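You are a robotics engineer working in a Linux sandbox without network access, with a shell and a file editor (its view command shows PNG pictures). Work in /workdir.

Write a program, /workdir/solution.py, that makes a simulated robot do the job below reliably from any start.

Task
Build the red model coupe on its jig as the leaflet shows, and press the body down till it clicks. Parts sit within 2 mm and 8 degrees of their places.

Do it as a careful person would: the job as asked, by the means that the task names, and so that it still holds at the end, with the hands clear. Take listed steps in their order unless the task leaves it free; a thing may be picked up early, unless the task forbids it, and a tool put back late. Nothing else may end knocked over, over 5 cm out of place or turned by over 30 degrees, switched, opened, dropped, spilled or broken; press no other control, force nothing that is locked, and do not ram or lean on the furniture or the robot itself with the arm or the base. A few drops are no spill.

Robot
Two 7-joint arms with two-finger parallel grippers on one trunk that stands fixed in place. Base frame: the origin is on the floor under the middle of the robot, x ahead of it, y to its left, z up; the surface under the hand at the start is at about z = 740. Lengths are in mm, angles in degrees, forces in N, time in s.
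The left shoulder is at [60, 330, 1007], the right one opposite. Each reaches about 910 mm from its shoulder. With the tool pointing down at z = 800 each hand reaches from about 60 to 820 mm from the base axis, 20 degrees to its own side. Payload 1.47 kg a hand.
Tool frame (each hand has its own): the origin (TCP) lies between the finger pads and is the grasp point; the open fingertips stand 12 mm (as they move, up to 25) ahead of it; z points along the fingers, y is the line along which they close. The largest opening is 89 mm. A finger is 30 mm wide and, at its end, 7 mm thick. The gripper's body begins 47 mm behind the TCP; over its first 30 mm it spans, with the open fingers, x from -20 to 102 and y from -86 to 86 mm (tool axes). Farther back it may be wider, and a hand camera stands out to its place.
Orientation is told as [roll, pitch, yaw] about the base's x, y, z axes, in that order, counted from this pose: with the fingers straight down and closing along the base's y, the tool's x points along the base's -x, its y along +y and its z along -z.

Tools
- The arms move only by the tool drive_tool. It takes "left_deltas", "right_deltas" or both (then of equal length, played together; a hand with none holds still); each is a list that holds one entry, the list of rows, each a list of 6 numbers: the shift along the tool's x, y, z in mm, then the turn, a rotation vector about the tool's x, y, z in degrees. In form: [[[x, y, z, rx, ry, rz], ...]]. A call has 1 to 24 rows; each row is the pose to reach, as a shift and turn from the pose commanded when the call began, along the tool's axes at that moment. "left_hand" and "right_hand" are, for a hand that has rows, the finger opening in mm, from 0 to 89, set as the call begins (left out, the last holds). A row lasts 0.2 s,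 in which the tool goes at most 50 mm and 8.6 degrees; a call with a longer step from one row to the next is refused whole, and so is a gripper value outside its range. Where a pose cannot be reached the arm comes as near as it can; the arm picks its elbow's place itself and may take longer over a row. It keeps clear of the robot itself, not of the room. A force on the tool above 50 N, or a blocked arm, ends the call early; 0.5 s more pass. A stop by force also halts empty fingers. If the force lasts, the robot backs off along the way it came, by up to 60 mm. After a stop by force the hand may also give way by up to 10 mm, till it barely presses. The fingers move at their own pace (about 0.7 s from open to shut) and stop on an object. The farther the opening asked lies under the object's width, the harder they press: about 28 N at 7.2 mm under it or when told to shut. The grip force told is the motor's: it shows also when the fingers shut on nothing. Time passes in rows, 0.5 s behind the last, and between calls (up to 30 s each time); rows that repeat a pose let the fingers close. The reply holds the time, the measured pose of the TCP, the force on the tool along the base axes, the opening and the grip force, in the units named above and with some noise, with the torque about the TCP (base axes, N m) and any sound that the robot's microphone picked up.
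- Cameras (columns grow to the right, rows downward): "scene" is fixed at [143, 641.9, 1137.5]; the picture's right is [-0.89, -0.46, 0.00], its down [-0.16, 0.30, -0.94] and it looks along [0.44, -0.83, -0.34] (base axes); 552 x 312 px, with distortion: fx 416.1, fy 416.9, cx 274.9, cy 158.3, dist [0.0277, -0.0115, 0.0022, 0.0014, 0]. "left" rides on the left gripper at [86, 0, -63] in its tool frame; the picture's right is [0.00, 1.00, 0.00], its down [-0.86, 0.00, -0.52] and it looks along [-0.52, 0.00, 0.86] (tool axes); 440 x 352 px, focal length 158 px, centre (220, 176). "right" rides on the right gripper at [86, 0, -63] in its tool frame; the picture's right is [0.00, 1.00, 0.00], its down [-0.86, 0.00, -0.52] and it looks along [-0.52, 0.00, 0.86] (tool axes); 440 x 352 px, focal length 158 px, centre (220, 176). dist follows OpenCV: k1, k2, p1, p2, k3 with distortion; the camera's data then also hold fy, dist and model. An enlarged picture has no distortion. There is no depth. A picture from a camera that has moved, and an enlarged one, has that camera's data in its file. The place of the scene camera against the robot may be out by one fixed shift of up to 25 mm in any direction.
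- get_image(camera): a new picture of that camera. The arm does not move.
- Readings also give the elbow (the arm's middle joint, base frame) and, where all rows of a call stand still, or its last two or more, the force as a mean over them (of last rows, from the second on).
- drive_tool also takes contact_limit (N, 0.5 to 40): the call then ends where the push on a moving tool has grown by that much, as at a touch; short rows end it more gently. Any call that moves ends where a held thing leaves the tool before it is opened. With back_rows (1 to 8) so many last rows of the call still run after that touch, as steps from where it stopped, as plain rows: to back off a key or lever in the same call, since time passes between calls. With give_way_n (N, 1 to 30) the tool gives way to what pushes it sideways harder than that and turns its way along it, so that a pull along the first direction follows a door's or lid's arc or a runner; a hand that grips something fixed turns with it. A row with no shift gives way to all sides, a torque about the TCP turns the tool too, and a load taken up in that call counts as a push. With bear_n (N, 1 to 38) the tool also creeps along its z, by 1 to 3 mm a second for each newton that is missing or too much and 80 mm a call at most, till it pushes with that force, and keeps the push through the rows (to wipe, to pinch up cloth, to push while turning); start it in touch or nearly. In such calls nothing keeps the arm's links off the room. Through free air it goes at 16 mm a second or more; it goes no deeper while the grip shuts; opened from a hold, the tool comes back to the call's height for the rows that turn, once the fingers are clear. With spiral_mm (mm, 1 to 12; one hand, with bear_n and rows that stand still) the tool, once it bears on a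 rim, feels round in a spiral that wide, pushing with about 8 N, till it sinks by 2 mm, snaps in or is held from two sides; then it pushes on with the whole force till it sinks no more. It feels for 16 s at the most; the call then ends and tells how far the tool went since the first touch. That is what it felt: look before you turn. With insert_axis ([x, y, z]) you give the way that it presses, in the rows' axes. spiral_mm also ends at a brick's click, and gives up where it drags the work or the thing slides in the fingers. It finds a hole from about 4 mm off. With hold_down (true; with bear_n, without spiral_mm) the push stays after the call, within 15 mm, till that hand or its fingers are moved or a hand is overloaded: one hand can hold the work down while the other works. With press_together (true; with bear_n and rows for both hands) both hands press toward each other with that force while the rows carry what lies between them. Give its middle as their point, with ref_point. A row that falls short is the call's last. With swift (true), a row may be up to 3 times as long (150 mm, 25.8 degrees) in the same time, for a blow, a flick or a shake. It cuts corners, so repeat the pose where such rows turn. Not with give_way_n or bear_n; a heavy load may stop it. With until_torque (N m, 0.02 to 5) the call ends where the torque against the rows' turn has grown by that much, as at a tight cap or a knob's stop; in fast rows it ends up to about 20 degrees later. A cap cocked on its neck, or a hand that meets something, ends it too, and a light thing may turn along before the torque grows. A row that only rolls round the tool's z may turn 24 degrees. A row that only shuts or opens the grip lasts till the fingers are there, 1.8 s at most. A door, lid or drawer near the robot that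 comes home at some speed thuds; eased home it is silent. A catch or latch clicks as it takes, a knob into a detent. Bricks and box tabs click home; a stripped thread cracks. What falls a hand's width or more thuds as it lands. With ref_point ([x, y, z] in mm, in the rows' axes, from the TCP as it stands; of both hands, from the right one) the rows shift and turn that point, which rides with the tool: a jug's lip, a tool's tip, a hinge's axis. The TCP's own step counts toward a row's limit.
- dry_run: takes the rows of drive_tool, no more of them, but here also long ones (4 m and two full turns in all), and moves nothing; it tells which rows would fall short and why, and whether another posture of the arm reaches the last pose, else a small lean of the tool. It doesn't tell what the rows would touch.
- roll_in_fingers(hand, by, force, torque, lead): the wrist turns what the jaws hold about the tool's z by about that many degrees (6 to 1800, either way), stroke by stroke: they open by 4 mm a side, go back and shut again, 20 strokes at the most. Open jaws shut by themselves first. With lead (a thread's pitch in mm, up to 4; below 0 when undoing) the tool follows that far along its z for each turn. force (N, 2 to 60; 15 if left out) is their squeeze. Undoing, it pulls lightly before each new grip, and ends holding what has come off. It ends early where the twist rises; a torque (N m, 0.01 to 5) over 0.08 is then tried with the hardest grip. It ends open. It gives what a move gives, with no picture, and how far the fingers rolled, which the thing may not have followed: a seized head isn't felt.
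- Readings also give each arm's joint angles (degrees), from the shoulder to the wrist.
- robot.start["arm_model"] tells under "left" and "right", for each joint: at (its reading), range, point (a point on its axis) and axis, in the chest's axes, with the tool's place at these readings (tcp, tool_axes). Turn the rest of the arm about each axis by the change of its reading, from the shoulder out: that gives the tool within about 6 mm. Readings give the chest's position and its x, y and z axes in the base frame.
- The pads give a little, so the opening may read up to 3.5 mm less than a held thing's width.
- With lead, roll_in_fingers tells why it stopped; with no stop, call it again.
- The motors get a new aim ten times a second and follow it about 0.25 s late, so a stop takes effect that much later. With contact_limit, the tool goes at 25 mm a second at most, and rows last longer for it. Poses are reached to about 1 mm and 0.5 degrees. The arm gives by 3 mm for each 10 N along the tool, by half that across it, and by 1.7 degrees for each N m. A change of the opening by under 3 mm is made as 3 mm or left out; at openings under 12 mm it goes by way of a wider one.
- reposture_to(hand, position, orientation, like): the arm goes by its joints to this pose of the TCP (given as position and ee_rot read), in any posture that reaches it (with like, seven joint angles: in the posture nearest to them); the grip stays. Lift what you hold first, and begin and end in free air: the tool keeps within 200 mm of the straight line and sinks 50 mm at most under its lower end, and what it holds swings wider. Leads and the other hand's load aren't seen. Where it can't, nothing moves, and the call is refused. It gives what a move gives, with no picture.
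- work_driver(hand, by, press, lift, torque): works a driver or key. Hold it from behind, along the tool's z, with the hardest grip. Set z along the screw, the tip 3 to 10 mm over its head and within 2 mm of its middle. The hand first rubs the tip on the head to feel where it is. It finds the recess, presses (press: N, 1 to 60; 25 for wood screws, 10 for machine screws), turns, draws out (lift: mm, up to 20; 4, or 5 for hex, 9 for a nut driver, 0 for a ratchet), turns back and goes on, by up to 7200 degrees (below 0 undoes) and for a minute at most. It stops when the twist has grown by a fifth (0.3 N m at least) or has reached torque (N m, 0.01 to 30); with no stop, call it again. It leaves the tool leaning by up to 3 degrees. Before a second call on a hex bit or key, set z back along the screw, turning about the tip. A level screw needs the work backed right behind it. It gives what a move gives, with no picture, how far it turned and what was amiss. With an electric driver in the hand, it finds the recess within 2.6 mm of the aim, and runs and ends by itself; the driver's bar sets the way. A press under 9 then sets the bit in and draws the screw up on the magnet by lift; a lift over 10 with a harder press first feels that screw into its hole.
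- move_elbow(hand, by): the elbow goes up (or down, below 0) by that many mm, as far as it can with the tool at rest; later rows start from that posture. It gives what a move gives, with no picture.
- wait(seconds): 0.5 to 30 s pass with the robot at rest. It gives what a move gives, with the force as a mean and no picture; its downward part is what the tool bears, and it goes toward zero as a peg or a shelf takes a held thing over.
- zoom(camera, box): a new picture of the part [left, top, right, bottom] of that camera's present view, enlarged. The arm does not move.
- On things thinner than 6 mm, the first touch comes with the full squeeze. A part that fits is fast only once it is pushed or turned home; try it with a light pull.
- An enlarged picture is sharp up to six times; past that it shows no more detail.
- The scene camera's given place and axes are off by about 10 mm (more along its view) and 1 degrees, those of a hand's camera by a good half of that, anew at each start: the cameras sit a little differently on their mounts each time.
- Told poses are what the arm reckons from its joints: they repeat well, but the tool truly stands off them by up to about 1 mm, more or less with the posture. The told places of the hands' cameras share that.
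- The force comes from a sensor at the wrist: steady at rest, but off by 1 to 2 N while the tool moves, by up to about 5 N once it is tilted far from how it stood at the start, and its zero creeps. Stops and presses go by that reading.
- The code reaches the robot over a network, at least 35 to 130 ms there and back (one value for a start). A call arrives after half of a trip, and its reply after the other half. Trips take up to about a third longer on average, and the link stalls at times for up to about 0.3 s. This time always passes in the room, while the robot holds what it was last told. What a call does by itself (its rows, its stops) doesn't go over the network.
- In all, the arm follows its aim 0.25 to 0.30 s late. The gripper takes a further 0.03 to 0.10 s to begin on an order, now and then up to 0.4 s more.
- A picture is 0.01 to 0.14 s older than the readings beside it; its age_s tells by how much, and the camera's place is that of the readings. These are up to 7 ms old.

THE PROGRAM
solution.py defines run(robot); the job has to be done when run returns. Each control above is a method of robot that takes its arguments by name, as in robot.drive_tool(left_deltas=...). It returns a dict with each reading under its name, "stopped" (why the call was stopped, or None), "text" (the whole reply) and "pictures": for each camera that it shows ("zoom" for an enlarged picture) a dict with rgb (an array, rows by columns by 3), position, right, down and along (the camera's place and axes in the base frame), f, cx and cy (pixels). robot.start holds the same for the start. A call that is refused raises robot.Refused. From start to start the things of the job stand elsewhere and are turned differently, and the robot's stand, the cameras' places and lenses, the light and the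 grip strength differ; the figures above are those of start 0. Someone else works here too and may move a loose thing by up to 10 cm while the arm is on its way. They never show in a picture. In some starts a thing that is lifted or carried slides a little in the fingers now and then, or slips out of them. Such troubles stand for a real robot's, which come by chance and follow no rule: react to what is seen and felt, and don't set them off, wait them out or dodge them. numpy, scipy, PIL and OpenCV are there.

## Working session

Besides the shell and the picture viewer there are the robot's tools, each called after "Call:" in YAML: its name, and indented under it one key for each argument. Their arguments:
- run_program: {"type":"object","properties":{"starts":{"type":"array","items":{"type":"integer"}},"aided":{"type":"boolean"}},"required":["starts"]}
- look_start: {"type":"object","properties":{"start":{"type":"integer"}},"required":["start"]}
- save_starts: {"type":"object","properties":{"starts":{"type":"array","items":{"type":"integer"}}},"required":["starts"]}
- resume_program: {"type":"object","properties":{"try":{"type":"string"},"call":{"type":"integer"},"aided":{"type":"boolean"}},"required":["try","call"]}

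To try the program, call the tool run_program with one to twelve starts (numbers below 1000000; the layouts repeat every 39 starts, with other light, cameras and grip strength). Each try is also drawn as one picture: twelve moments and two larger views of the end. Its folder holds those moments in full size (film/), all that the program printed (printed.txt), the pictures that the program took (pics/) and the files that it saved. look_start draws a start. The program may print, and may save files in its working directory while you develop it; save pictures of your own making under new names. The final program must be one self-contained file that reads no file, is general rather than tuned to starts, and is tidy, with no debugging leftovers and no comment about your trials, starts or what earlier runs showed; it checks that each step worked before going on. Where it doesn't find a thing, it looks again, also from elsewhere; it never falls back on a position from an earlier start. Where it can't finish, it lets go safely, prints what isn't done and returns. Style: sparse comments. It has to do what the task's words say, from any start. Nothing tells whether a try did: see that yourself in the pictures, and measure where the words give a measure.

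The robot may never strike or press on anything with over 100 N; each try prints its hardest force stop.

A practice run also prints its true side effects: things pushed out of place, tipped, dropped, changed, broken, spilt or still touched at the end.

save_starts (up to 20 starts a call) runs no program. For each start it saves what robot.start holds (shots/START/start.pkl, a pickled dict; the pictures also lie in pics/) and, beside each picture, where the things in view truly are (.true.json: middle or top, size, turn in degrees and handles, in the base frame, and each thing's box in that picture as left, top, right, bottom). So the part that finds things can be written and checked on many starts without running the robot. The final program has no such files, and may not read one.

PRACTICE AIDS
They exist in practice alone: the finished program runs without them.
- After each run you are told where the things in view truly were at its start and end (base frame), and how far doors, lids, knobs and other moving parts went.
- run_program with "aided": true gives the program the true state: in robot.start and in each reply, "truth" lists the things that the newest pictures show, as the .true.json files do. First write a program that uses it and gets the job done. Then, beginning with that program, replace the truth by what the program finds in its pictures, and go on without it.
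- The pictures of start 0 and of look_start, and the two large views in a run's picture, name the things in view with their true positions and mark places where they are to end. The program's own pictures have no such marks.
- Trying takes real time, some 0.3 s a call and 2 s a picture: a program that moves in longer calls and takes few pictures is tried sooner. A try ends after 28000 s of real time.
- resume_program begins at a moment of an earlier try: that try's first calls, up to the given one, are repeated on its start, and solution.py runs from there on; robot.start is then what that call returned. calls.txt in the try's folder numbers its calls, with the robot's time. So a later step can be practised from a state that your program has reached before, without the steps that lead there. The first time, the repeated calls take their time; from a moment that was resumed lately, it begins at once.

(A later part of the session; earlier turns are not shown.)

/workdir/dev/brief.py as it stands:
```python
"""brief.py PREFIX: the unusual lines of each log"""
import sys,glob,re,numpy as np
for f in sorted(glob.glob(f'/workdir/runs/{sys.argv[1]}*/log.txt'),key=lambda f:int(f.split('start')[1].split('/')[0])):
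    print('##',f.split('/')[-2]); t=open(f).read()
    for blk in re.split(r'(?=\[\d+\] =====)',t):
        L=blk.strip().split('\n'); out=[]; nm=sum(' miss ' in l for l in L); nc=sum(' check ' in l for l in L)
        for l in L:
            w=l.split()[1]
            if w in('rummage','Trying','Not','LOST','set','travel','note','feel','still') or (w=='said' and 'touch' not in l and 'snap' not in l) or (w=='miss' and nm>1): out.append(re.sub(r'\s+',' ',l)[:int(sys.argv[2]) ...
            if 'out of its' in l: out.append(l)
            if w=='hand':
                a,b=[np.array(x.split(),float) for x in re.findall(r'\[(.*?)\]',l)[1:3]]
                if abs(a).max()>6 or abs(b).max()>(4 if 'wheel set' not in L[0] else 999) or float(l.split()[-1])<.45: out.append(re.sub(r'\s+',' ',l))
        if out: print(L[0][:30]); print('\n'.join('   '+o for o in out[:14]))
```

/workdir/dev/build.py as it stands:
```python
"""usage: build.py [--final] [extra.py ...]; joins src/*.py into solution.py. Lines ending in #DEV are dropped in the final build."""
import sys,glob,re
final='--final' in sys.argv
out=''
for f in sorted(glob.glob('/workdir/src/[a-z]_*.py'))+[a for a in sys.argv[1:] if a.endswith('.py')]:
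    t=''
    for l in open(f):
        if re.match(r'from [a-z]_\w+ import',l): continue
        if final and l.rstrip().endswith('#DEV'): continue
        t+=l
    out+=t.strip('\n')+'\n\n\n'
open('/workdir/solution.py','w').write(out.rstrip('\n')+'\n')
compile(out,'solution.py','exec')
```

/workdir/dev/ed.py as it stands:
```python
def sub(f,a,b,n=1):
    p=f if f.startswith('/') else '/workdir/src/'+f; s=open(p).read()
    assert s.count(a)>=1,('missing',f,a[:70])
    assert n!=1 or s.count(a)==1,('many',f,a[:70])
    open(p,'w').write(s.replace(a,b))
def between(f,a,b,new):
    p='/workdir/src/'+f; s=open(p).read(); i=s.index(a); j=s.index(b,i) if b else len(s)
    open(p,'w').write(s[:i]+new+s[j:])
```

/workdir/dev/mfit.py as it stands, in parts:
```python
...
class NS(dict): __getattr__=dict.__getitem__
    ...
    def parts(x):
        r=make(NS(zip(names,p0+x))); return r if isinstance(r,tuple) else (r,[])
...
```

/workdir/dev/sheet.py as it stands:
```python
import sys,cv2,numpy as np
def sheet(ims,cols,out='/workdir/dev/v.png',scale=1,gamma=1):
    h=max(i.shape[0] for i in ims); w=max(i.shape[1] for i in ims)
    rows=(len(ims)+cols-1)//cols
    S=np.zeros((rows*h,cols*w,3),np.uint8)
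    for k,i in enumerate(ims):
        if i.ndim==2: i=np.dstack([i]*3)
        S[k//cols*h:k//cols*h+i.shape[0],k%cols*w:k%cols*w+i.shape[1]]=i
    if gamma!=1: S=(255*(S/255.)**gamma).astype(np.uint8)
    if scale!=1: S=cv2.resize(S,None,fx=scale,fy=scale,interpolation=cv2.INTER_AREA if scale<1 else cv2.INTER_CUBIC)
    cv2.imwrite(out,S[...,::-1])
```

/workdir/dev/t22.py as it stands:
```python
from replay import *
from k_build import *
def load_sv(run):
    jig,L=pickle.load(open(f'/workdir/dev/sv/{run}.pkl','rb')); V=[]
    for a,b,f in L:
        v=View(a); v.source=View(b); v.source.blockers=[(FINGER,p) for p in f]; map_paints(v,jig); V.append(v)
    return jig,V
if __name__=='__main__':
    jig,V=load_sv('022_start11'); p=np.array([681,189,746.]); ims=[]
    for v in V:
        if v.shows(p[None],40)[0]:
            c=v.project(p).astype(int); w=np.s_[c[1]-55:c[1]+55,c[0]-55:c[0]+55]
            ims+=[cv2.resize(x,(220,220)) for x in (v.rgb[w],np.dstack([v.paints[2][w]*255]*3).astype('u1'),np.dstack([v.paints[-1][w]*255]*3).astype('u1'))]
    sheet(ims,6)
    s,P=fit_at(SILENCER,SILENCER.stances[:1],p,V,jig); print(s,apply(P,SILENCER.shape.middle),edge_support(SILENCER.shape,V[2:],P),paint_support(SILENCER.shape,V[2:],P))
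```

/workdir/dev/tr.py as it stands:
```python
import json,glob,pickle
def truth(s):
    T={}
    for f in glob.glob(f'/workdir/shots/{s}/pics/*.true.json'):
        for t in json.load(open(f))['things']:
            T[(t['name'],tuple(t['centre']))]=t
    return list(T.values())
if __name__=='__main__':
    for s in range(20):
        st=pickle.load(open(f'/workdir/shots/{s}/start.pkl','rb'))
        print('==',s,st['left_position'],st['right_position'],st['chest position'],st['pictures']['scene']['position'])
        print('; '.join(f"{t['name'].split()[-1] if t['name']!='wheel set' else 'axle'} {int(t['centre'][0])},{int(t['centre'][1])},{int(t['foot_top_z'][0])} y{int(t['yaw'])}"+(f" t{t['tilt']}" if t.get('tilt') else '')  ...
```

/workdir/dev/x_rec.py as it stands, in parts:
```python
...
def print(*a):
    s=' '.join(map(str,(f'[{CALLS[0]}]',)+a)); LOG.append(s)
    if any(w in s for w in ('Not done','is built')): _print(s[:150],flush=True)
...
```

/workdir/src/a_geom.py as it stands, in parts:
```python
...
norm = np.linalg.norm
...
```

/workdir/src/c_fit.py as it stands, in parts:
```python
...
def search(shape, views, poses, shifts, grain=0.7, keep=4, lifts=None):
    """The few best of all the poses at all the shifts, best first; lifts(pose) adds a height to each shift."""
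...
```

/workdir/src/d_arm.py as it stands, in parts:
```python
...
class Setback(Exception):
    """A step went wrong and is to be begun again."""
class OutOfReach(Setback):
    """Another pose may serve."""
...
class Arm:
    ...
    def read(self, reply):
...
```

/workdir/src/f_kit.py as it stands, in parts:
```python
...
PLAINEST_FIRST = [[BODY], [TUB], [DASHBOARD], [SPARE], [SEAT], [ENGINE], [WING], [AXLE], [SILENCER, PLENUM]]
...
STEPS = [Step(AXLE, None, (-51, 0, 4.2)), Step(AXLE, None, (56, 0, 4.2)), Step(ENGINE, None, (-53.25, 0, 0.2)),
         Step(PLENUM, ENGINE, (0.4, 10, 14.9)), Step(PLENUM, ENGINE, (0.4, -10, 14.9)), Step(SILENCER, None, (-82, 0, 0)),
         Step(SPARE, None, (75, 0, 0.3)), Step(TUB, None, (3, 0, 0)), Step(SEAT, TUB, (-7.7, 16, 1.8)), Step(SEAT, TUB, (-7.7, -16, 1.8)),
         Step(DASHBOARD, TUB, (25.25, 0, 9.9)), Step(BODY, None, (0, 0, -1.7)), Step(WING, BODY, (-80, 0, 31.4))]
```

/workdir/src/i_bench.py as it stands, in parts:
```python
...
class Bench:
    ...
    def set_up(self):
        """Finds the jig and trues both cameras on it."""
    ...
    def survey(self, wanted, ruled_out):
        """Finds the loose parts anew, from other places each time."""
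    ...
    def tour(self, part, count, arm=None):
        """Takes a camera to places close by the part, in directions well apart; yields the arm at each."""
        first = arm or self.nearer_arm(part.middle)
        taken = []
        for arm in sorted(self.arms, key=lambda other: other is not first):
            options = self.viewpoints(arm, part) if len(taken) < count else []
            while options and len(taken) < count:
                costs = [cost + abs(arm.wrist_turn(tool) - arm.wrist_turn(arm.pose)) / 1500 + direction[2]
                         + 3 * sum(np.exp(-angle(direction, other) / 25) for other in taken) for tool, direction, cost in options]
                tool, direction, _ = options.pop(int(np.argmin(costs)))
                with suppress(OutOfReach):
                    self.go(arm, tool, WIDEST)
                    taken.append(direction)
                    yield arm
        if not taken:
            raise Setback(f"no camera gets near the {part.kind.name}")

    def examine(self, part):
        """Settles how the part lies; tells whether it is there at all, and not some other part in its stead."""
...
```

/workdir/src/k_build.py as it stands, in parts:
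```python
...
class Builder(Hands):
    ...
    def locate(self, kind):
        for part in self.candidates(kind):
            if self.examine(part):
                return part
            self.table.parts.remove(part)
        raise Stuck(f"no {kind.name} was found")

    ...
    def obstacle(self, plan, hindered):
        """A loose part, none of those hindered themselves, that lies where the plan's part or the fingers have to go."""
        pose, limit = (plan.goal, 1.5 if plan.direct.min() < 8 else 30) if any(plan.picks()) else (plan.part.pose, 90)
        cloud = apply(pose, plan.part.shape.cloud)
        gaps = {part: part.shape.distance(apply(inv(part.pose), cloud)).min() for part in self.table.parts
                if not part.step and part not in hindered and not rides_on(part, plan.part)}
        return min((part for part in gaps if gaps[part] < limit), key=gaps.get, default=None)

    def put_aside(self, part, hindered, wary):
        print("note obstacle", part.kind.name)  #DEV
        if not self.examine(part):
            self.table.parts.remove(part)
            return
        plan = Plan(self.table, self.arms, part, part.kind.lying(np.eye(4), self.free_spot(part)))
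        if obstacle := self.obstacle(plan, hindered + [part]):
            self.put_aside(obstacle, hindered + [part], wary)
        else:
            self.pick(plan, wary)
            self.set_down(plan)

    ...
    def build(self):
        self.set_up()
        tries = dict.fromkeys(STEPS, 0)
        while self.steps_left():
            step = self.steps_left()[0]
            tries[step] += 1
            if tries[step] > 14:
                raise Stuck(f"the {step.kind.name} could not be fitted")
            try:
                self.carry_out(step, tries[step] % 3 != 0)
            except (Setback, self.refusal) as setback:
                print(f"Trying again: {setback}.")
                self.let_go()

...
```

Call:
run_program:
  starts: [146,143,116,86,87,88]

```text
start 146: the program ran to its end; ended at 1076 s after 474 calls; force stops 0; side effects: none; picture: runs/039_start146/film.png
truly, at the start (base frame, mm): wheel set middle [608.0, 201.0, 759.0], turned 18.0 degrees; wheel set middle [569.0, -64.0, 759.0], turned 150.0 degrees; engine block middle [561.0, 115.0, 755.0], turned 6.0 degrees; intake plenum middle [640.0, -48.0, 754.0], turned 110.0 degrees; rear silencer middle [678.0, 236.0, 746.0], turned -89.0 degrees; spare wheel middle [575.0, -221.0, 751.0], turned 92.0 degrees; cockpit tub middle [786.0, -403.0, 758.0], turned -23.0 degrees; tan bucket seat middle [686.0, -211.0, 766.0], turned 0.0 degrees; tan bucket seat middle [583.0, -144.0, 766.0], turned 149.0 degrees; cockpit dashboard middle [669.0, -300.0, 757.0], turned 105.0 degrees; rear wing middle [560.0, -373.0, 746.0], turned -168.0 degrees; coupe body middle [792.0, -95.0, 770.0], turned -90.0 degrees; black floor pan middle [680.0, -95.0, 769.0], turned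 -90.0 degrees; coupe project board middle [720.0, -95.0, 753.0], turned -90.0 degrees
truly, at the end (base frame, mm): wheel set middle [680.0, -150.0, 772.0], turned -90.0 degrees; wheel set middle [680.0, -43.0, 772.0], turned 90.0 degrees; engine block middle [679.0, -41.0, 778.0], turned -90.0 degrees; intake plenum middle [640.0, -48.0, 754.0], turned 110.0 degrees; intake plenum middle [875.0, -105.0, 745.0], turned -98.0 degrees; rear silencer middle [678.0, 236.0, 746.0], turned -89.0 degrees; spare wheel middle [575.0, -221.0, 751.0], turned 95.0 degrees; cockpit tub middle [786.0, -403.0, 758.0], turned -23.0 degrees; tan bucket seat middle [686.0, -211.0, 766.0], turned 0.0 degrees; tan bucket seat middle [455.0, -3.0, 756.0], turned 160.0 degrees; cockpit dashboard middle [669.0, -300.0, 757.0], turned 105.0 degrees; rear wing middle [560.0, -373.0, 746.0], turned -168.0 degrees; coupe body middle [399.0, 154.0, 760.0], turned -78.0 degrees
[472] Not done: the plenum could not be fitted. Still to be fitted: plenum, plenum, silencer, spare wheel, tub, seat, seat, dashboard, body, wing.

start 143: the program ran to its end; ended at 1717 s after 864 calls; force stops 0; side effects: none; picture: runs/039_start143/film.png
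truly, at the start (base frame, mm): wheel set middle [542.0, 191.0, 759.0], turned -99.0 degrees; wheel set middle [598.0, 64.0, 763.0], turned -90.0 degrees; engine block middle [694.0, 239.0, 750.0], turned 63.0 degrees; intake plenum middle [589.0, -37.0, 754.0], turned 27.0 degrees; intake plenum middle [748.0, 48.0, 754.0], turned -54.0 degrees; rear silencer middle [525.0, -157.0, 754.0], turned 68.0 degrees; spare wheel middle [559.0, -103.0, 754.0], turned 174.0 degrees; cockpit tub middle [733.0, -326.0, 760.0], turned -117.0 degrees; tan bucket seat middle [682.0, -240.0, 766.0], turned -145.0 degrees; tan bucket seat middle [693.0, -409.0, 756.0], turned -109.0 degrees; cockpit dashboard middle [560.0, -297.0, 757.0], turned -35.0 degrees; rear wing middle [790.0, -427.0, 746.0], turned 6.0 degrees; coupe body middle [759.0, -106.0, 770.0], turned 81.0 degrees; black floor pan middle [630.0, -95.0, 769.0], turned -90.0 degrees; coupe project board middle [670.0, -95.0, 753.0], turned -90.0 degrees
truly, at the end (base frame, mm): wheel set middle [630.0, -149.0, 772.0], turned -90.0 degrees; wheel set middle [630.0, -42.0, 772.0], turned -89.0 degrees; engine block middle [629.0, -39.0, 778.0], turned -90.0 degrees; intake plenum middle [639.0, -40.0, 787.0], turned 90.0 degrees; intake plenum middle [619.0, -40.0, 787.0], turned -90.0 degrees; rear silencer middle [629.0, -11.0, 774.0], turned -89.0 degrees; spare wheel middle [630.0, -168.0, 772.0], turned 66.0 degrees; cockpit tub middle [629.0, -96.0, 778.0], turned -90.0 degrees; tan bucket seat middle [613.0, -84.0, 786.0], turned -90.0 degrees; tan bucket seat middle [645.0, -84.0, 786.0], turned -91.0 degrees; cockpit dashboard middle [629.0, -118.0, 785.0], turned -90.0 degrees; rear wing middle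 [630.0, -12.0, 804.0], turned -90.0 degrees; coupe body middle [630.0, -95.0, 786.0], turned -90.0 degrees
[862] The coupe is built and its body has clicked home.

start 116: the program ran to its end; ended at 1524 s after 731 calls; force stops 0; side effects: none; picture: runs/039_start116/film.png
truly, at the start (base frame, mm): wheel set middle [545.0, 146.0, 759.0], turned -130.0 degrees; wheel set middle [556.0, 22.0, 763.0], turned 165.0 degrees; engine block middle [802.0, 143.0, 760.0], turned 98.0 degrees; intake plenum middle [610.0, -36.0, 754.0], turned 50.0 degrees; intake plenum middle [768.0, 15.0, 754.0], turned -90.0 degrees; rear silencer middle [708.0, 187.0, 746.0], turned 165.0 degrees; spare wheel middle [577.0, -144.0, 754.0], turned -28.0 degrees; cockpit tub middle [701.0, -426.0, 760.0], turned 106.0 degrees; tan bucket seat middle [838.0, -373.0, 752.0], turned -177.0 degrees; tan bucket seat middle [533.0, -106.0, 766.0], turned 175.0 degrees; cockpit dashboard middle [548.0, -353.0, 757.0], turned -8.0 degrees; rear wing middle [509.0, -167.0, 749.0], turned -114.0 degrees; coupe body middle [742.0, -145.0, 770.0], turned -90.0 degrees; black floor pan middle [630.0, -145.0, 769.0], turned -90.0 degrees
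truly, at the end (base frame, mm): wheel set middle [630.0, -93.0, 772.0], turned -91.0 degrees; wheel set middle [630.0, -200.0, 772.0], turned 90.0 degrees; engine block middle [630.0, -90.0, 778.0], turned -90.0 degrees; intake plenum middle [620.0, -91.0, 787.0], turned 91.0 degrees; intake plenum middle [640.0, -91.0, 787.0], turned -90.0 degrees; rear silencer middle [630.0, -61.0, 774.0], turned -90.0 degrees; spare wheel middle [630.0, -218.0, 772.0], turned 30.0 degrees; cockpit tub middle [630.0, -147.0, 778.0], turned -90.0 degrees; tan bucket seat middle [645.0, -135.0, 786.0], turned -90.0 degrees; tan bucket seat middle [613.0, -135.0, 786.0], turned -90.0 degrees; cockpit dashboard middle [630.0, -169.0, 785.0], turned -90.0 degrees; rear wing middle [630.0, -63.0, 804.0], turned -90.0 degrees; coupe body middle [630.0, -145.0, 786.0], turned -90.0 degrees
[729] The coupe is built and its body has clicked home.

start 86: the program ran to its end; ended at 1397 s after 683 calls; force stops 0; side effects: none; picture: runs/039_start86/film.png
truly, at the start (base frame, mm): wheel set middle [490.0, 205.0, 759.0], turned -122.0 degrees; wheel set middle [725.0, 332.0, 753.0], turned -80.0 degrees; engine block middle [663.0, 260.0, 760.0], turned -99.0 degrees; intake plenum middle [590.0, 197.0, 754.0], turned -89.0 degrees; intake plenum middle [752.0, 163.0, 754.0], turned 146.0 degrees; rear silencer middle [482.0, 55.0, 756.0], turned 71.0 degrees; spare wheel middle [482.0, -151.0, 754.0], turned -124.0 degrees; cockpit tub middle [756.0, -274.0, 760.0], turned -145.0 degrees; tan bucket seat middle [464.0, -254.0, 756.0], turned 112.0 degrees; tan bucket seat middle [655.0, -246.0, 766.0], turned -124.0 degrees; cockpit dashboard middle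 [568.0, -244.0, 757.0], turned -69.0 degrees; rear wing middle [475.0, -11.0, 753.0], turned 74.0 degrees; coupe body middle [692.0, 5.0, 770.0], turned -90.0 degrees; black floor pan middle [580.0, 5.0, 769.0], turned -90.0 degrees; coupe project board middle [620.0, 5.0, 753.0], turned -90.0 degrees
truly, at the end (base frame, mm): wheel set middle [580.0, 58.0, 772.0], turned -90.0 degrees; wheel set middle [580.0, -49.0, 772.0], turned 90.0 degrees; engine block middle [580.0, 60.0, 778.0], turned -90.0 degrees; intake plenum middle [570.0, 59.0, 787.0], turned -91.0 degrees; rear silencer middle [580.0, 89.0, 774.0], turned -90.0 degrees; spare wheel middle [580.0, -68.0, 772.0], turned -124.0 degrees; cockpit tub middle [580.0, 4.0, 778.0], turned -90.0 degrees; tan bucket seat middle [595.0, 15.0, 786.0], turned -90.0 degrees; tan bucket seat middle [563.0, 15.0, 786.0], turned -90.0 degrees; cockpit dashboard middle [580.0, -18.0, 785.0], turned -90.0 degrees; rear wing middle [579.0, 87.0, 804.0], turned -90.0 degrees; coupe body middle [580.0, 5.0, 786.0], turned -90.0 degrees
[681] The coupe is built and its body has clicked home.

start 87: the program ran to its end; ended at 1380 s after 743 calls; force stops 0; side effects: none; picture: runs/039_start87/film.png
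truly, at the start (base frame, mm): wheel set middle [519.0, 208.0, 759.0], turned -21.0 degrees; wheel set middle [725.0, 160.0, 763.0], turned 129.0 degrees; engine block middle [622.0, 217.0, 756.0], turned -127.0 degrees; intake plenum middle [457.0, 19.0, 744.0], turned 95.0 degrees; intake plenum middle [701.0, 79.0, 754.0], turned 77.0 degrees; rear silencer middle [654.0, 118.0, 756.0], turned 47.0 degrees; spare wheel middle [518.0, -1.0, 754.0], turned 64.0 degrees; cockpit tub middle [614.0, -321.0, 760.0], turned -76.0 degrees; tan bucket seat middle [492.0, -73.0, 766.0], turned -90.0 degrees; tan bucket seat middle [571.0, -244.0, 766.0], turned -109.0 degrees; cockpit dashboard middle [517.0, -415.0, 747.0], turned -111.0 degrees; rear wing middle [468.0, -146.0, 753.0], turned 72.0 degrees; coupe body middle [692.0, -95.0, 770.0], turned -90.0 degrees; black floor pan middle [580.0, -95.0, 769.0], turned -90.0 degrees; coupe project board middle [620.0, -95.0, 753.0], turned -90.0 degrees
truly, at the end (base frame, mm): wheel set middle [579.0, -149.0, 772.0], turned 90.0 degrees; wheel set middle [579.0, -42.0, 772.0], turned 90.0 degrees; engine block middle [580.0, -40.0, 778.0], turned -90.0 degrees; intake plenum middle [589.0, -40.0, 787.0], turned 90.0 degrees; intake plenum middle [569.0, -40.0, 787.0], turned -90.0 degrees; rear silencer middle [579.0, -12.0, 774.0], turned -90.0 degrees; spare wheel middle [579.0, -168.0, 772.0], turned -37.0 degrees; cockpit tub middle [579.0, -97.0, 778.0], turned -90.0 degrees; tan bucket seat middle [595.0, -85.0, 786.0], turned -90.0 degrees; tan bucket seat middle [563.0, -85.0, 786.0], turned -90.0 degrees; cockpit dashboard middle [580.0, -119.0, 785.0], turned -91.0 degrees; rear wing middle [580.0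, -13.0, 804.0], turned -90.0 degrees; coupe body middle [580.0, -95.0, 786.0], turned -90.0 degrees
[741] The coupe is built and its body has clicked home.

start 88: the program ran to its end; ended at 1394 s after 728 calls; force stops 0; side effects: none; picture: runs/039_start88/film.png
truly, at the start (base frame, mm): wheel set middle [498.0, 133.0, 763.0], turned -21.0 degrees; wheel set middle [669.0, 222.0, 759.0], turned 17.0 degrees; engine block middle [467.0, 54.0, 756.0], turned -156.0 degrees; intake plenum middle [676.0, 145.0, 754.0], turned -171.0 degrees; intake plenum middle [742.0, 84.0, 754.0], turned 125.0 degrees; rear silencer middle [621.0, 82.0, 756.0], turned 102.0 degrees; spare wheel middle [585.0, -286.0, 754.0], turned -23.0 degrees; cockpit tub middle [472.0, -326.0, 758.0], turned 89.0 degrees; tan bucket seat middle [618.0, -333.0, 766.0], turned 35.0 degrees; tan bucket seat middle [469.0, -142.0, 762.0], turned -163.0 degrees; cockpit dashboard middle [558.0, -334.0, 757.0], turned -66.0 degrees; rear wing middle [457.0, -74.0, 746.0], turned 25.0 degrees; coupe body middle [692.0, -95.0, 770.0], turned -90.0 degrees; black floor pan middle [580.0, -95.0, 769.0], turned -90.0 degrees; coupe project board middle [620.0, -95.0, 753.0], turned -90.0 degrees; coupe leaflet middle [896.0, -134.0, 873.0], turned -90.0 degrees
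truly, at the end (base frame, mm): wheel set middle [580.0, -150.0, 772.0], turned -90.0 degrees; wheel set middle [580.0, -43.0, 772.0], turned -89.0 degrees; engine block middle [579.0, -41.0, 778.0], turned -90.0 degrees; intake plenum middle [589.0, -42.0, 787.0], turned 90.0 degrees; rear silencer middle [579.0, -13.0, 774.0], turned -91.0 degrees; spare wheel middle [580.0, -169.0, 772.0], turned -83.0 degrees; cockpit tub middle [580.0, -97.0, 778.0], turned -90.0 degrees; tan bucket seat middle [563.0, -86.0, 786.0], turned -90.0 degrees; tan bucket seat middle [595.0, -86.0, 786.0], turned -90.0 degrees; cockpit dashboard middle [580.0, -120.0, 785.0], turned -90.0 degrees; rear wing middle [579.0, -14.0, 804.0], turned -90.0 degrees; coupe body middle [580.0, -96.0, 786.0], turned -90.0 degrees
[726] The coupe is built and its body has clicked home.
```

```bash
cd /workdir && dev/lg 039_start146 200 480 160 | grep -v "straight\|rummage" | uniq | head -70
```

```text
[200] hand [ 0. -0. 0.1] [ 0. 0.1 -0.1] 0.72
[200] miss 0.1 [ 0.4 -0.2 0.5 0.1 -0. 0.4] [ 0.2 -0.1 0.5]
[210] check engin [-0.2 -0.1 -0.1 -0. 0.3 0.2] 0.67 base [-0.4 -0.2 0.4]
[210] ===== plenum
[222] examine plenum [-37 -55 -71 -76 -79] 0.24 [592.8 70.4 743.3] 96
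[295] survey body791,-95 tub783,-404 dash667,-300 spar574,-222 seat684,-211 seat581,-145 wing558,-373 plen876,-105 plen638,-49 sile601,-389
[304] examine plenum [201 184 58 40 0] 0.7 [638.9 -49.3 754.3] 1
[304] note obstacle seat
[312] examine seat [219 219 219 -48 -59] 0.6 [ 581.3 -145.8 765.4] 0
[312] pick right cost 0.6 w18 lean 0 gap 6.0 True
[315] pre [0.4 0.4 0. ] 0.61
[318] grip 18.7 18.1 [0.2 0.3 0.3] [-0.1 -0.1 -0.4]
[319] set down 4.8 [454. -5. 739.] 0.0
[323] hand [ 0. 0. -0.3] [-0.5 0. -0.2] 0.67
[324] said ['stopped in row 15 (right hand): touch'] [ 0. -0.4 0.1]
[327] ===== plenum
[338] examine plenum [233 233 42 11 -16] 0.71 [639. -49.2 754.1] 1
[338] note obstacle body
[349] examine body [354 353 351 -21 -61] 0.56 [791. -95.5 769.5] 0
[349] pick right cost 6.4 w80 lean 30 gap 8.4 True
[352] pre [-0.1 -0.1 0. ] 0.6
[355] grip 78.3 79.6 [-0.1 -0. 0.1] [-0.3 -0.6 0.1]
[356] set down 4.8 [394. 176. 739.] 30.0
[358] hand [ 0.4 0.3 -0.1] [ 5.8 0.1 -0.4] 0.48
[359] said ['stopped in row 12 (right hand): touch'] [-0.4 -0.2 0.5]
[362] ===== plenum
[371] examine plenum [225 225 47 30 14] 0.69 [638.8 -49. 754.3] 1
[371] Trying again: no way was found to take the plenum.
[371] ===== plenum
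[380] examine plenum [226 226 70 35 -2] 0.74 [639. -49.3 754.2] 1
[380] Trying again: no way was found to take the plenum.
[380] ===== plenum
[390] examine plenum [229 229 76 46 6] 0.74 [638.8 -49.2 754. ] 1
[390] Trying again: no way was found to take the plenum.
[390] ===== plenum
[398] examine plenum [221 221 61 30 7] 0.73 [638.8 -49.2 754.2] 0
[398] Trying again: no way was found to take the plenum.
[398] ===== plenum
[407] examine plenum [225 225 69 46 7] 0.73 [638.8 -49.1 754.1] 1
[407] Trying again: no way was found to take the plenum.
[407] ===== plenum
[417] examine plenum [205 205 58 35 2] 0.7 [639. -48.9 754.2] 1
[417] Trying again: no way was found to take the plenum.
[417] ===== plenum
[427] examine plenum [182 182 43 18 9] 0.66 [638.8 -49. 754.5] 2
[427] Trying again: no way was found to take the plenum.
[427] ===== plenum
[436] examine plenum [221 210 72 47 2] 0.73 [638.9 -49.1 754.1] 1
[436] Trying again: no way was found to take the plenum.
[436] ===== plenum
[446] examine plenum [224 223 67 34 6] 0.74 [638.9 -49. 754.2] 1
[446] Trying again: no way was found to take the plenum.
[446] ===== plenum
[454] examine plenum [207 207 59 28 6] 0.71 [638.8 -49.1 754.3] 1
[454] Trying again: no way was found to take the plenum.
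[454] ===== plenum
[464] examine plenum [225 225 72 37 0] 0.74 [638.9 -49.1 754.2] 0
[464] Trying again: no way was found to take the plenum.
[464] ===== plenum
[472] examine plenum [218 218 64 29 6] 0.73 [638.9 -48.9 754.3] 1
[472] Trying again: no way was found to take the plenum.
[472] Not done: the plenum could not be fitted. Still to be fitted: plenum, plenum, silencer, spare wheel, tub, seat, seat, dashboard, body, wing.
[474] cpu 469
```

```bash
cd /workdir/dev && cat t24.py replay.py | head -120; for f in ../runs/03[0-9]_*/log.txt; do n=$(grep -c "\] survey" $f); m=$(grep -c "has moved\|LOST" $f); [ $n -gt $((m+1)) ] && echo $f $n $m; done; grep "\] survey" ../runs/039_start146/log.txt
```

```text
from t22 import *
import tr
for run in sys.argv[1:]:
    jig,V=load_sv(run); st=int(run.split('start')[1])
    lf=find_leaflet(V,jig); account_for(V,PAN,jig); account_for(V,LEAFLET,lf)
    import time; t0=time.process_time(); F=find_parts([s.kind for s in STEPS[dict(b025_start41=1,b025_start42=2).get(run,0):]],V,jig,[]); print(round(time.process_time()-t0),end="s "); T=tr.truth(st%39)
    o=[]
    for k,p in F:
        m=apply(p,k.shape.middle); t=min(T,key=lambda t:norm(m[:2]-t['centre'][:2])); d=norm(m[:2]-t['centre'][:2])
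        o.append(f"{k.name[:4]} {find_parts.scores[id(p)][0]:.2f}"+('' if d<6 and k.name.split()[0] in t['name'] else f" !{m.round()} {t['name']} {d:.0f}")+('' if k.upright(p) else ' fallen'))
    print(run,len(F),'; '.join(o))
import sys,pickle,glob,cv2,json,numpy as np
sys.path[:0]=['/workdir/src','/workdir/dev']
np.set_printoptions(suppress=True,linewidth=200,legacy='1.25')
from sheet import sheet
def folder(run):
    run=str(run)
    return sorted(glob.glob(f'/workdir/runs/{run}' if '_' in run else f'/workdir/runs/*_start{run}'))[-1]
def record(run): return pickle.load(open(folder(run)+'/record.pkl','rb'))
def load(run): return record(run)['calls']
import functools
@functools.cache
def files(run):
    z=sorted(glob.glob(folder(run)+'/pics/*_zoom.png'),key=lambda f:int(f.split('/')[-1].split('_')[0]))
    return dict(zip([i for i,c in enumerate(load(run)) if c[0]=='zoom'],z))
def pic(run,n,k='zoom'): return cv2.imread(files(run)[n] if n else f'{folder(run)}/pics/000_{k}.png')[...,::-1]
class End(BaseException): pass
class Replay:
    replay=True
    class Refused(Exception): pass
    def __init__(s,run,stop=None):
        s.run=run; s.L=load(run)[:stop]; s.n=0; s.start=s.get(0)
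    def get(s,n):
        rep=dict(s.L[n][2])
        rep['pictures']={k:dict(p,rgb=pic(s.run,n,k)) for k,p in rep['pictures'].items()}
        return rep
    def __getattr__(s,name):
        def call(**kw):
            if name=='zoom':
                a=s.n+(s.L[s.n][0]!='zoom'); b=a
                while b<len(s.L) and s.L[b][0]=='zoom': b+=1
                if a==b: raise End(s.n,name)
                s.n=min(range(a,b),key=lambda i:abs(np.subtract(s.L[i][1]['box'],kw['box'])).sum()+.5*(i==s.n)); return s.get(s.n)
            s.n+=1
            while s.n<len(s.L) and s.L[s.n][0]=='zoom': s.n+=1
            if s.n>=len(s.L) or s.L[s.n][0]!=name: raise End(s.n,name)
            if 'refused' in s.L[s.n][2]: raise s.Refused(s.L[s.n][2]['refused'])
            return s.get(s.n)
        return call
def overlay(v,items,gamma=.7,s=1,flip=False,text=None):
    from c_fit import Edges,apply
    im=(255*(v.rgb/255.)**gamma).astype('u1'); im=cv2.resize(im,None,fx=s,fy=s,interpolation=cv2.INTER_CUBIC)
    for sh,T in items:
        e=Edges(sh,v,T,.6,3000); px=(v.project(apply(T,e.points))+.5)*s-.5
        ok=e.weights(e.offset,max(.6*e.scale,2))/np.maximum(e.length,1e-3)>.2
        for q,o in zip(px,ok): im[int(round(q[1])):int(round(q[1]))+1+(s>1.4),int(round(q[0])):int(round(q[0]))+1+(s>1.4)]=(0,255,255) if o else (255,0,255)
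    im=np.ascontiguousarray(im[::-1,::-1]) if flip else im
    if text: cv2.putText(im,text,(3,14),0,.5,(0,0,0),3); cv2.putText(im,text,(3,14),0,.5,(255,255,0),1)
    return im
../runs/030_start22/log.txt 3 0
../runs/031_start27/log.txt 2 0
../runs/031_start29/log.txt 2 0
../runs/032_start36/log.txt 2 0
../runs/033_start75/log.txt 2 0
../runs/036_start90/log.txt 2 0
../runs/037_start84/log.txt 2 0
../runs/039_start146/log.txt 2 0
../runs/039_start88/log.txt 2 0
[81] survey body790,-96 tub784,-404 dash667,-300 spar573,-222 seat684,-211 seat581,-145 engi561,114 wing558,-373 whee607,199 whee567,-65 sile642,-53 plen874,-105 plen592,72
[295] survey body791,-95 tub783,-404 dash667,-300 spar574,-222 seat684,-211 seat581,-145 wing558,-373 plen876,-105 plen638,-49 sile601,-389
```

```bash
cd /workdir/dev && sed -n 1,60p t22.py; sed -n '/^PAINTS/,/^def greenish/p' ../src/*.py | head -30; (time python3 t24.py 039_start146 039_start88 037_start84 > /tmp/a.txt) 2>/dev/null & python3 t24.py 036_start90 033_start75 032_start36 > /tmp/b.txt; wait; cat /tmp/a.txt /tmp/b.txt
```

```text
from replay import *
from k_build import *
def load_sv(run):
    jig,L=pickle.load(open(f'/workdir/dev/sv/{run}.pkl','rb')); V=[]
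    for a,b,f in L:
        v=View(a); v.source=View(b); v.source.blockers=[(FINGER,p) for p in f]; map_paints(v,jig); V.append(v)
    return jig,V
if __name__=='__main__':
    jig,V=load_sv('022_start11'); p=np.array([681,189,746.]); ims=[]
    for v in V:
        if v.shows(p[None],40)[0]:
            c=v.project(p).astype(int); w=np.s_[c[1]-55:c[1]+55,c[0]-55:c[0]+55]
            ims+=[cv2.resize(x,(220,220)) for x in (v.rgb[w],np.dstack([v.paints[2][w]*255]*3).astype('u1'),np.dstack([v.paints[-1][w]*255]*3).astype('u1'))]
    sheet(ims,6)
    s,P=fit_at(SILENCER,SILENCER.stances[:1],p,V,jig); print(s,apply(P,SILENCER.shape.middle),edge_support(SILENCER.shape,V[2:],P),paint_support(SILENCER.shape,V[2:],P))
PAINTS = dict(black=((-0.1, 0.1), (-0.1, 0.12), (-9, 0.1)), steel=((-0.2, 0.2), (-0.1, 0.2), (-0.6, 9)),
              bronze=((-0.2, 0.17), (0.0, 0.45), (-0.7, 9)), red=((0.4, 9), (-0.4, 0.2), (-9, 9)),
              tan=((0.25, 0.6), (0.3, 1.0), (-9, 9)), yellow=((-0.05, 0.22), (0.48, 9), (-0.5, 9)), any=((-9, 9),) * 3)
MAT_TRAITS, WOOD_TRAITS = (-0.33, 0.15, 0.0), (0.12, 0.22, 0.4)


class Shape:
    """Convex solids as (corners, paint), and outlines drawn on them as (corners, normal), sampled for fitting."""

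    def __init__(self, solids, outlines=(), step=1.2):
        self.solids = [np.asarray(corners, float) for corners, _ in solids]
        self.corners = np.vstack(self.solids + [corners for corners, _ in outlines])
        low, high = self.corners.min(0), self.corners.max(0)
        self.middle = (low + high) / 2
        self.radius = norm(self.corners - self.middle, axis=1).max()
        hulls = [ConvexHull(corners) for corners in self.solids]
        planes = [np.unique(hull.equations.round(5), axis=0) for hull in hulls]
        self.planes = np.vstack(planes).astype(np.float32)
        self.first_plane = np.cumsum([0] + [len(p) for p in planes[:-1]])
        paints = [paint for _, paint in solids]
        self._sample_edges(hulls, paints, outlines, step)
        self._sample_skin(hulls, paints, 1.5 * step)
        self.cloud = np.vstack([self.points[self.sharp], self.skin[::2], self.points[~self.sharp][::3]])

    def _sample_edges(self, hulls, paints, outlines, step):
        edges, base = [], 0
        for hull, paint in zip(hulls, paints):
            normals = hull.equations[:, :3]
            for i, k in itertools.product(range(len(normals)), range(3)):
                j = hull.neighbors[i, k]Traceback (most recent call last):
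  File "/workdir/dev/t24.py", line 4, in <module>
    jig,V=load_sv(run); st=int(run.split('start')[1])
          ~~~~~~~^^^^^
  File "/workdir/dev/t22.py", line 4, in load_sv
    jig,L=pickle.load(open(f'/workdir/dev/sv/{run}.pkl','rb')); V=[]
                      ~~~~^^^^^^^^^^^^^^^^^^^^^^^^^^^^^^^^^^^
FileNotFoundError: [Errno 2] No such file or directory: '/workdir/dev/sv/036_start90.pkl'
```

```bash
cd /workdir/dev && grep -l "sv/" *.py; cat $(grep -l "sv/.*wb" *.py | head -1); ls sv | tr '\n' ' '; df -h /workdir | tail -1; cat > t54.py <<'E'
import glob,re,numpy as np,tr
for f in sorted(glob.glob('/workdir/runs/03[0-9]_*/log.txt')):
    st=int(f.split('start')[1].split('/')[0]); m=re.search(r'\] survey (.*)',open(f).read())
    if not m: continue
    T=tr.truth(st%39); bad=[]
    items=re.findall(r'([a-z]+)(-?\d+),(-?\d+)',m[1])
    for k,x,y in items:
        p=np.array([x,y],float); t=min(T,key=lambda t:np.linalg.norm(p-t['centre'][:2])); d=np.linalg.norm(p-t['centre'][:2])
        if d>9 or k not in t['name']: bad.append(f"{k}{x},{y}"+(f"={t['name']}" if d<25 else ''))
    if bad or len(items)<13: print(f.split('/')[3],len(items),bad)
E
python3 t54.py
```

```text
sv.py
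sv2.py
t22.py
"""sv.py RUN...: replays set-up and first survey; caches the overviews in /tmp/sv"""
from replay import *
import resource,os,time
mem=lambda:resource.getrusage(resource.RUSAGE_SELF).ru_maxrss//1024
m=[mem()]
import k_build,i_bench
from k_build import *
m.append(mem()); os.makedirs('/workdir/dev/sv',exist_ok=True)
for run in sys.argv[1:]:
    V=[]; o=i_bench.map_paints
    def mp(v,jig):
        s=v.source; pk=lambda v:dict(rgb=v.rgb,f=v.focal,cx=v.centre[0]+.5,cy=v.centre[1]+.5,position=v.pose[:3,3],right=v.pose[:3,0],down=v.pose[:3,1],along=v.pose[:3,2])
        V.append((pk(v),pk(s),[p for _,p in s.blockers])); m.append(mem()); o(v,jig); m.append(mem())
    i_bench.map_paints=mp
    b=Builder(Replay(run)); b.set_up(); m.append(mem()); b.survey([s.kind for s in STEPS],[]); m.append(mem()); i_bench.map_paints=o
    pickle.dump((b.table.jig,V),open(f'/workdir/dev/sv/{run}.pkl','wb'))
    for s in STEPS[3],STEPS[6]: Plan(b.table,b.arms,b.table.loose(s.kind)[0],b.goal(s)); m.append(mem())
print(m)
017_start1.pkl 017_start16.pkl 017_start17.pkl 017_start2.pkl 017_start4.pkl 017_start5.pkl 020_start7.pkl 022_start11.pkl 022_start15.pkl 022_start19.pkl 022_start6.pkl 025_start41.pkl 025_start42.pkl b025_start41.pkl b025_start42.pkl /dev/vda        252G  8.8G   73G  11% /Traceback (most recent call last):
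  File "/workdir/dev/t54.py", line 8, in <module>
    p=np.array([x,y],float); t=min(T,key=lambda t:np.linalg.norm(p-t['centre'][:2])); d=np.linalg.norm(p-t['centre'][:2])
                               ~~~^^^^^^^^^^^^^^^^^^^^^^^^^^^^^^^^^^^^^^^^^^^^^^^^^^
ValueError: min() iterable argument is empty
```

```bash
cd /workdir/dev && cat tr.py sv2.py; cat > t54.py <<'E'
import glob,re,numpy as np
# first survey against the first confirmed examine of each part
for f in sorted(glob.glob('/workdir/runs/03[0-9]_*/log.txt')):
    s=open(f).read(); m=re.search(r'\] survey (.*)',s)
    if not m: continue
    ex=[(k[:4],np.array(p.split()[:2],float)) for k,g,c,p in re.findall(r'examine ([a-z ]+) \[ *(-?\d+)[^\]]*\] ([\d.]+) \[([^\]]*)\]',s) if int(g)>=60 and float(c)>=.4]
    items=re.findall(r'([a-z]+)(-?\d+),(-?\d+)',m[1])
    bad=[f"{k}{x},{y}" for k,x,y in items if not any(k==e and np.linalg.norm(p-[int(x),int(y)])<12 for e,p in ex)]
    if (bad or len(items)<13) and 'is built' in s: print(f.split('/')[3],len(items),bad,s.count('] survey'))
E
python3 t54.py
```

```text
import json,glob,pickle
def truth(s):
    T={}
    for f in glob.glob(f'/workdir/shots/{s}/pics/*.true.json'):
        for t in json.load(open(f))['things']:
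            T[(t['name'],tuple(t['centre']))]=t
    return list(T.values())
if __name__=='__main__':
    for s in range(20):
        st=pickle.load(open(f'/workdir/shots/{s}/start.pkl','rb'))
        print('==',s,st['left_position'],st['right_position'],st['chest position'],st['pictures']['scene']['position'])
        print('; '.join(f"{t['name'].split()[-1] if t['name']!='wheel set' else 'axle'} {int(t['centre'][0])},{int(t['centre'][1])},{int(t['foot_top_z'][0])} y{int(t['yaw'])}"+(f" t{t['tilt']}" if t.get('tilt') else '') for t in sorted(truth(s),key=lambda t:t['name'])))
"""sv2.py RUN CALL: replays a six-view survey that begins after CALL; caches the overviews"""
from replay import *
import k_build,i_bench
from k_build import *
run,call,end=sys.argv[1],int(sys.argv[2]),int(sys.argv[3])
R=record(run); n=[n for n in R['notes'] if n['call']<=call][-1]
r=Replay(run); b=Builder(r); b.table.jig=n['jig']; b.table.leaflet=n['leaflet']
for a,(m,o,t) in zip(b.arms,n['arms']): a.mount,a.offset,a.bias_terms=m,o,t
L=R['calls']; V=[]
middle=apply(b.table.jig,np.r_[BOARD_BOUNDS.mean(0),MAT_Z])
st=sorted((dy*s,aside*s,dx) for dx,dy,aside in STATIONS[1] for s in SIDES)
starts=[i for i in range(call+1,end) if L[i][0]!='zoom' and L[i+1][0]=='zoom'][-6:]
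pk=lambda v:dict(rgb=v.rgb,f=v.focal,cx=v.centre[0]+.5,cy=v.centre[1]+.5,position=v.pose[:3,3],right=v.pose[:3,0],down=v.pose[:3,1],along=v.pose[:3,2])
for i,(dy,aside,dx) in zip(starts,st):
    a=b.arms[L[i+1][1]['camera']=='left']; r.n=i; a.read(r.get(i)); patch=middle+[-40,aside,5]
    v=overview(a,patch[:2]-270,patch[:2]+270,patch[2]); true_up(v,b.table.jig)
    V.append((pk(v),pk(v.source),[p for _,p in v.source.blockers]))
pickle.dump((b.table.jig,V),open(f'sv/b{run}.pkl','wb'))
030_start22 13 ['plen792,218'] 3
031_start27 13 ['seat661,-222'] 2
032_start36 12 [] 2
033_start64 13 ['tub758,-229'] 2
033_start75 12 [] 2
036_start90 13 ['sile756,193'] 2
037_start84 13 ['body691,5'] 2
039_start88 13 ['body691,-94'] 2
```

```bash
cd /workdir/dev && cat > e.py <<'E'
from ed import *
sub('i_bench.py','raise Setback(f"no camera gets near','raise OutOfReach(f"no camera gets near')
s=open('/workdir/src/i_bench.py').read().rstrip('\n')+'''

    def confirm(self, part):
        """Examines the part, and forgets it if it isn't there."""
        with suppress(OutOfReach):
            if self.examine(part):
                return True
        self.table.parts.remove(part)
        return False

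    def take_stock(self):
        """Makes sure of the smallest parts first: a wheel would shut in one that lay overlooked beside the pan."""
        ruled_out = []
        for _ in range(3):
            self.survey([step.kind for step in STEPS], ruled_out)
            spots = {part: part.middle for part in self.table.parts if part.kind in PLAINEST_FIRST[-1]}
            ruled_out += [(part.kind, spot) for part, spot in spots.items() if not self.confirm(part)]
            if len(self.table.parts) == len(STEPS):
                return
'''
open('/workdir/src/i_bench.py','w').write(s)
sub('k_build.py','''            if self.examine(part):
                return part
            self.table.parts.remove(part)
''','''            if self.confirm(part):
                return part
''')
sub('k_build.py','''        if not self.examine(part):
            self.table.parts.remove(part)
            return
''','''        if not self.confirm(part):
            self.locate(part.kind)
            return
''')
sub('k_build.py','''        self.set_up()
''','''        self.set_up()
        with suppress(Setback):
            self.take_stock()
''')
sub('k_build.py','(plan.goal, 1.5 if plan.direct.min()','(plan.goal, 3 if plan.direct.min()')
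E
python3 e.py; for r in 036_start90:sil 037_start84:body 039_start88:body; do grep "examine ${r#*:}\|survey" ../runs/${r%:*}/log.txt | tr -s ' ' | cut -c1-120; done; python3 brief.py 039 110 | grep -v "rummage\|no way was\|=====" | head -50; grep -c "refused\|fell short" ../runs/039*/log.txt
```

```text
[86] survey body742,-44 tub740,-303 dash552,-278 spar532,-174 seat546,-212 seat530,-111 engi534,96 wing601,-378 whee619,
[285] examine silencer [-111 -118 -120 -122 -126] 0.13 [757.1 200.1 769.3] 92
[358] survey body742,-44 tub740,-303 dash552,-278 spar532,-174 seat530,-111 seat546,-212 wing601,-377 sile672,181
[366] examine silencer [230 229 200 199 189] 0.65 [673.1 180.9 756.2] 0
[633] examine silencer [272 272 250 250 214] 0.71 [630.8 38. 774.1] 0
[84] survey body691,5 tub714,-309 dash562,-212 spar575,-146 seat463,126 seat457,-280 engi624,243 wing459,-98 whee617,133
[598] examine body [-100 -119 -128 -130 -133] 0.23 [680.9 -5.4 768.4] 178
[675] survey body676,103 wing459,-98
[683] examine body [341 341 341 -95 -97] 0.55 [676.9 103. 768.8] 0
[86] survey body691,-94 tub472,-326 dash558,-334 spar585,-285 seat618,-332 seat468,-142 engi466,53 wing456,-74 whee497,1
[563] examine body [-80 -84 -95 -96 -99] 0.25 [700.6 -98.9 766.6] 168
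[632] survey body702,-156 wing456,-74
[643] examine body [ 432 431 431 -91 -102] 0.6 [ 702.7 -156.7 769.5] 0
## 039_start86
   [119] feel sank 3.0 [-0.2 -1.4] [-0.5 -0.6 1.6]
## 039_start87
   [197] Trying again: the plenum has moved.
   [465] feel sank 3.0 [-0.2 -0.5] [-0.1 0.1 2.1]
## 039_start88
## 039_start116
   [178] set down 4.8 [435. 6. 739.] 15.0
   [423] set down 14.4 [435. 6. 739.] 25.0
   [448] set down 6.4 [435. 6. 739.] 25.0
   [486] feel sank 2.3 [ 0.8 -0. ] [ 1. -0.5 1.5]
## 039_start143
   [100] note obstacle plenum
   [120] set down 7.1 [450. -4. 739.] 55.0
   [410] Trying again: the tub has moved.
   [794] said ['stopped in row 2 (right hand): the held thing left the tool; the commanded pose is now the measur
   [797] Trying again: the fingers missed the wing.
   [814] set down 10.9 [435. -4. 739.] 15.0
   [847] hand [-0. -0. 1.9] [0. 4.7 0.1] 0.75
## 039_start146
   [96] note obstacle silencer
   [304] note obstacle seat
   [319] set down 4.8 [454. -5. 739.] 0.0
   [338] note obstacle body
   [356] set down 4.8 [394. 176. 739.] 30.0
   [358] hand [ 0.4 0.3 -0.1] [ 5.8 0.1 -0.4] 0.48
   [472] Not done: the plenum could not be fitted. Still to be fitted: plenum, plenum, silencer, spare wheel, tub
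../runs/039_start116/log.txt:1
../runs/039_start143/log.txt:0
../runs/039_start146/log.txt:0
../runs/039_start86/log.txt:0
../runs/039_start87/log.txt:0
../runs/039_start88/log.txt:0
```

```bash
cd /workdir && cat runs/03[0-9]_*/log.txt | grep -o "Trying again.*\|The .* is out of its place" | sed 's/wheel set\|plenum\|engine\|silencer\|spare wheel\|tub\|seat\|dashboard\|body\|wing/X/' | sort | uniq -c; grep -B3 -A6 "refused\|fell short" runs/039_start116/log.txt | tr -s ' ' | cut -c1-150; python3 dev/build.py dev/x_rec.py
```

```text
     40 Trying again: no way was found to take the X.
     15 Trying again: the X has moved.
      2 Trying again: the fingers missed the X.
      3 Trying again: the left arm was stopped on its way.
      3 Trying again: the right arm was stopped on its way.
[464] pick right cost 1.4 w14 lean 1 gap 6.0 True
[467] pre [ 0.3 -0.5 -0. ] 0.64
[470] grip 13.3 13.6 [ 0.1 -1.4 0.2] [1.5 0.7 0.7]
[473] posture refused right [ 42. 15. 0. 116. 0. 41. 142.] [-65. -53. 91. 116. 56. 74. 104.]
[474] straight right [-43. -40. 72. 115. 45. 71. 82.] [-44. -42. 72. 115. 46. 72. 81.] [ 389. 35. 1024.] 12.0 None
[475] straight right [-22. -28. 54. 114. 34. 69. 60.] [-21. -28. 53. 114. 33. 69. 61.] [ 379. 26. 1106.] 19.0 None
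[476] straight right [ 1. -14. 34. 112. 22. 66. 40.] [ 3. -14. 33. 113. 21. 66. 40.] [ 403. 11. 1100.] 19.0 None
[477] straight right [ 24. -1. 15. 111. 10. 62. 18.] [ 23. -1. 17. 111. 10. 62. 18.] [ 431. 12. 1023.] 11.0 None
[479] sight [0.2 0.3 0.2] 478 0.74
[480] hand [ 0.4 -0.5 -0.6] [-0.4 0.5 -1.8] 0.65
```

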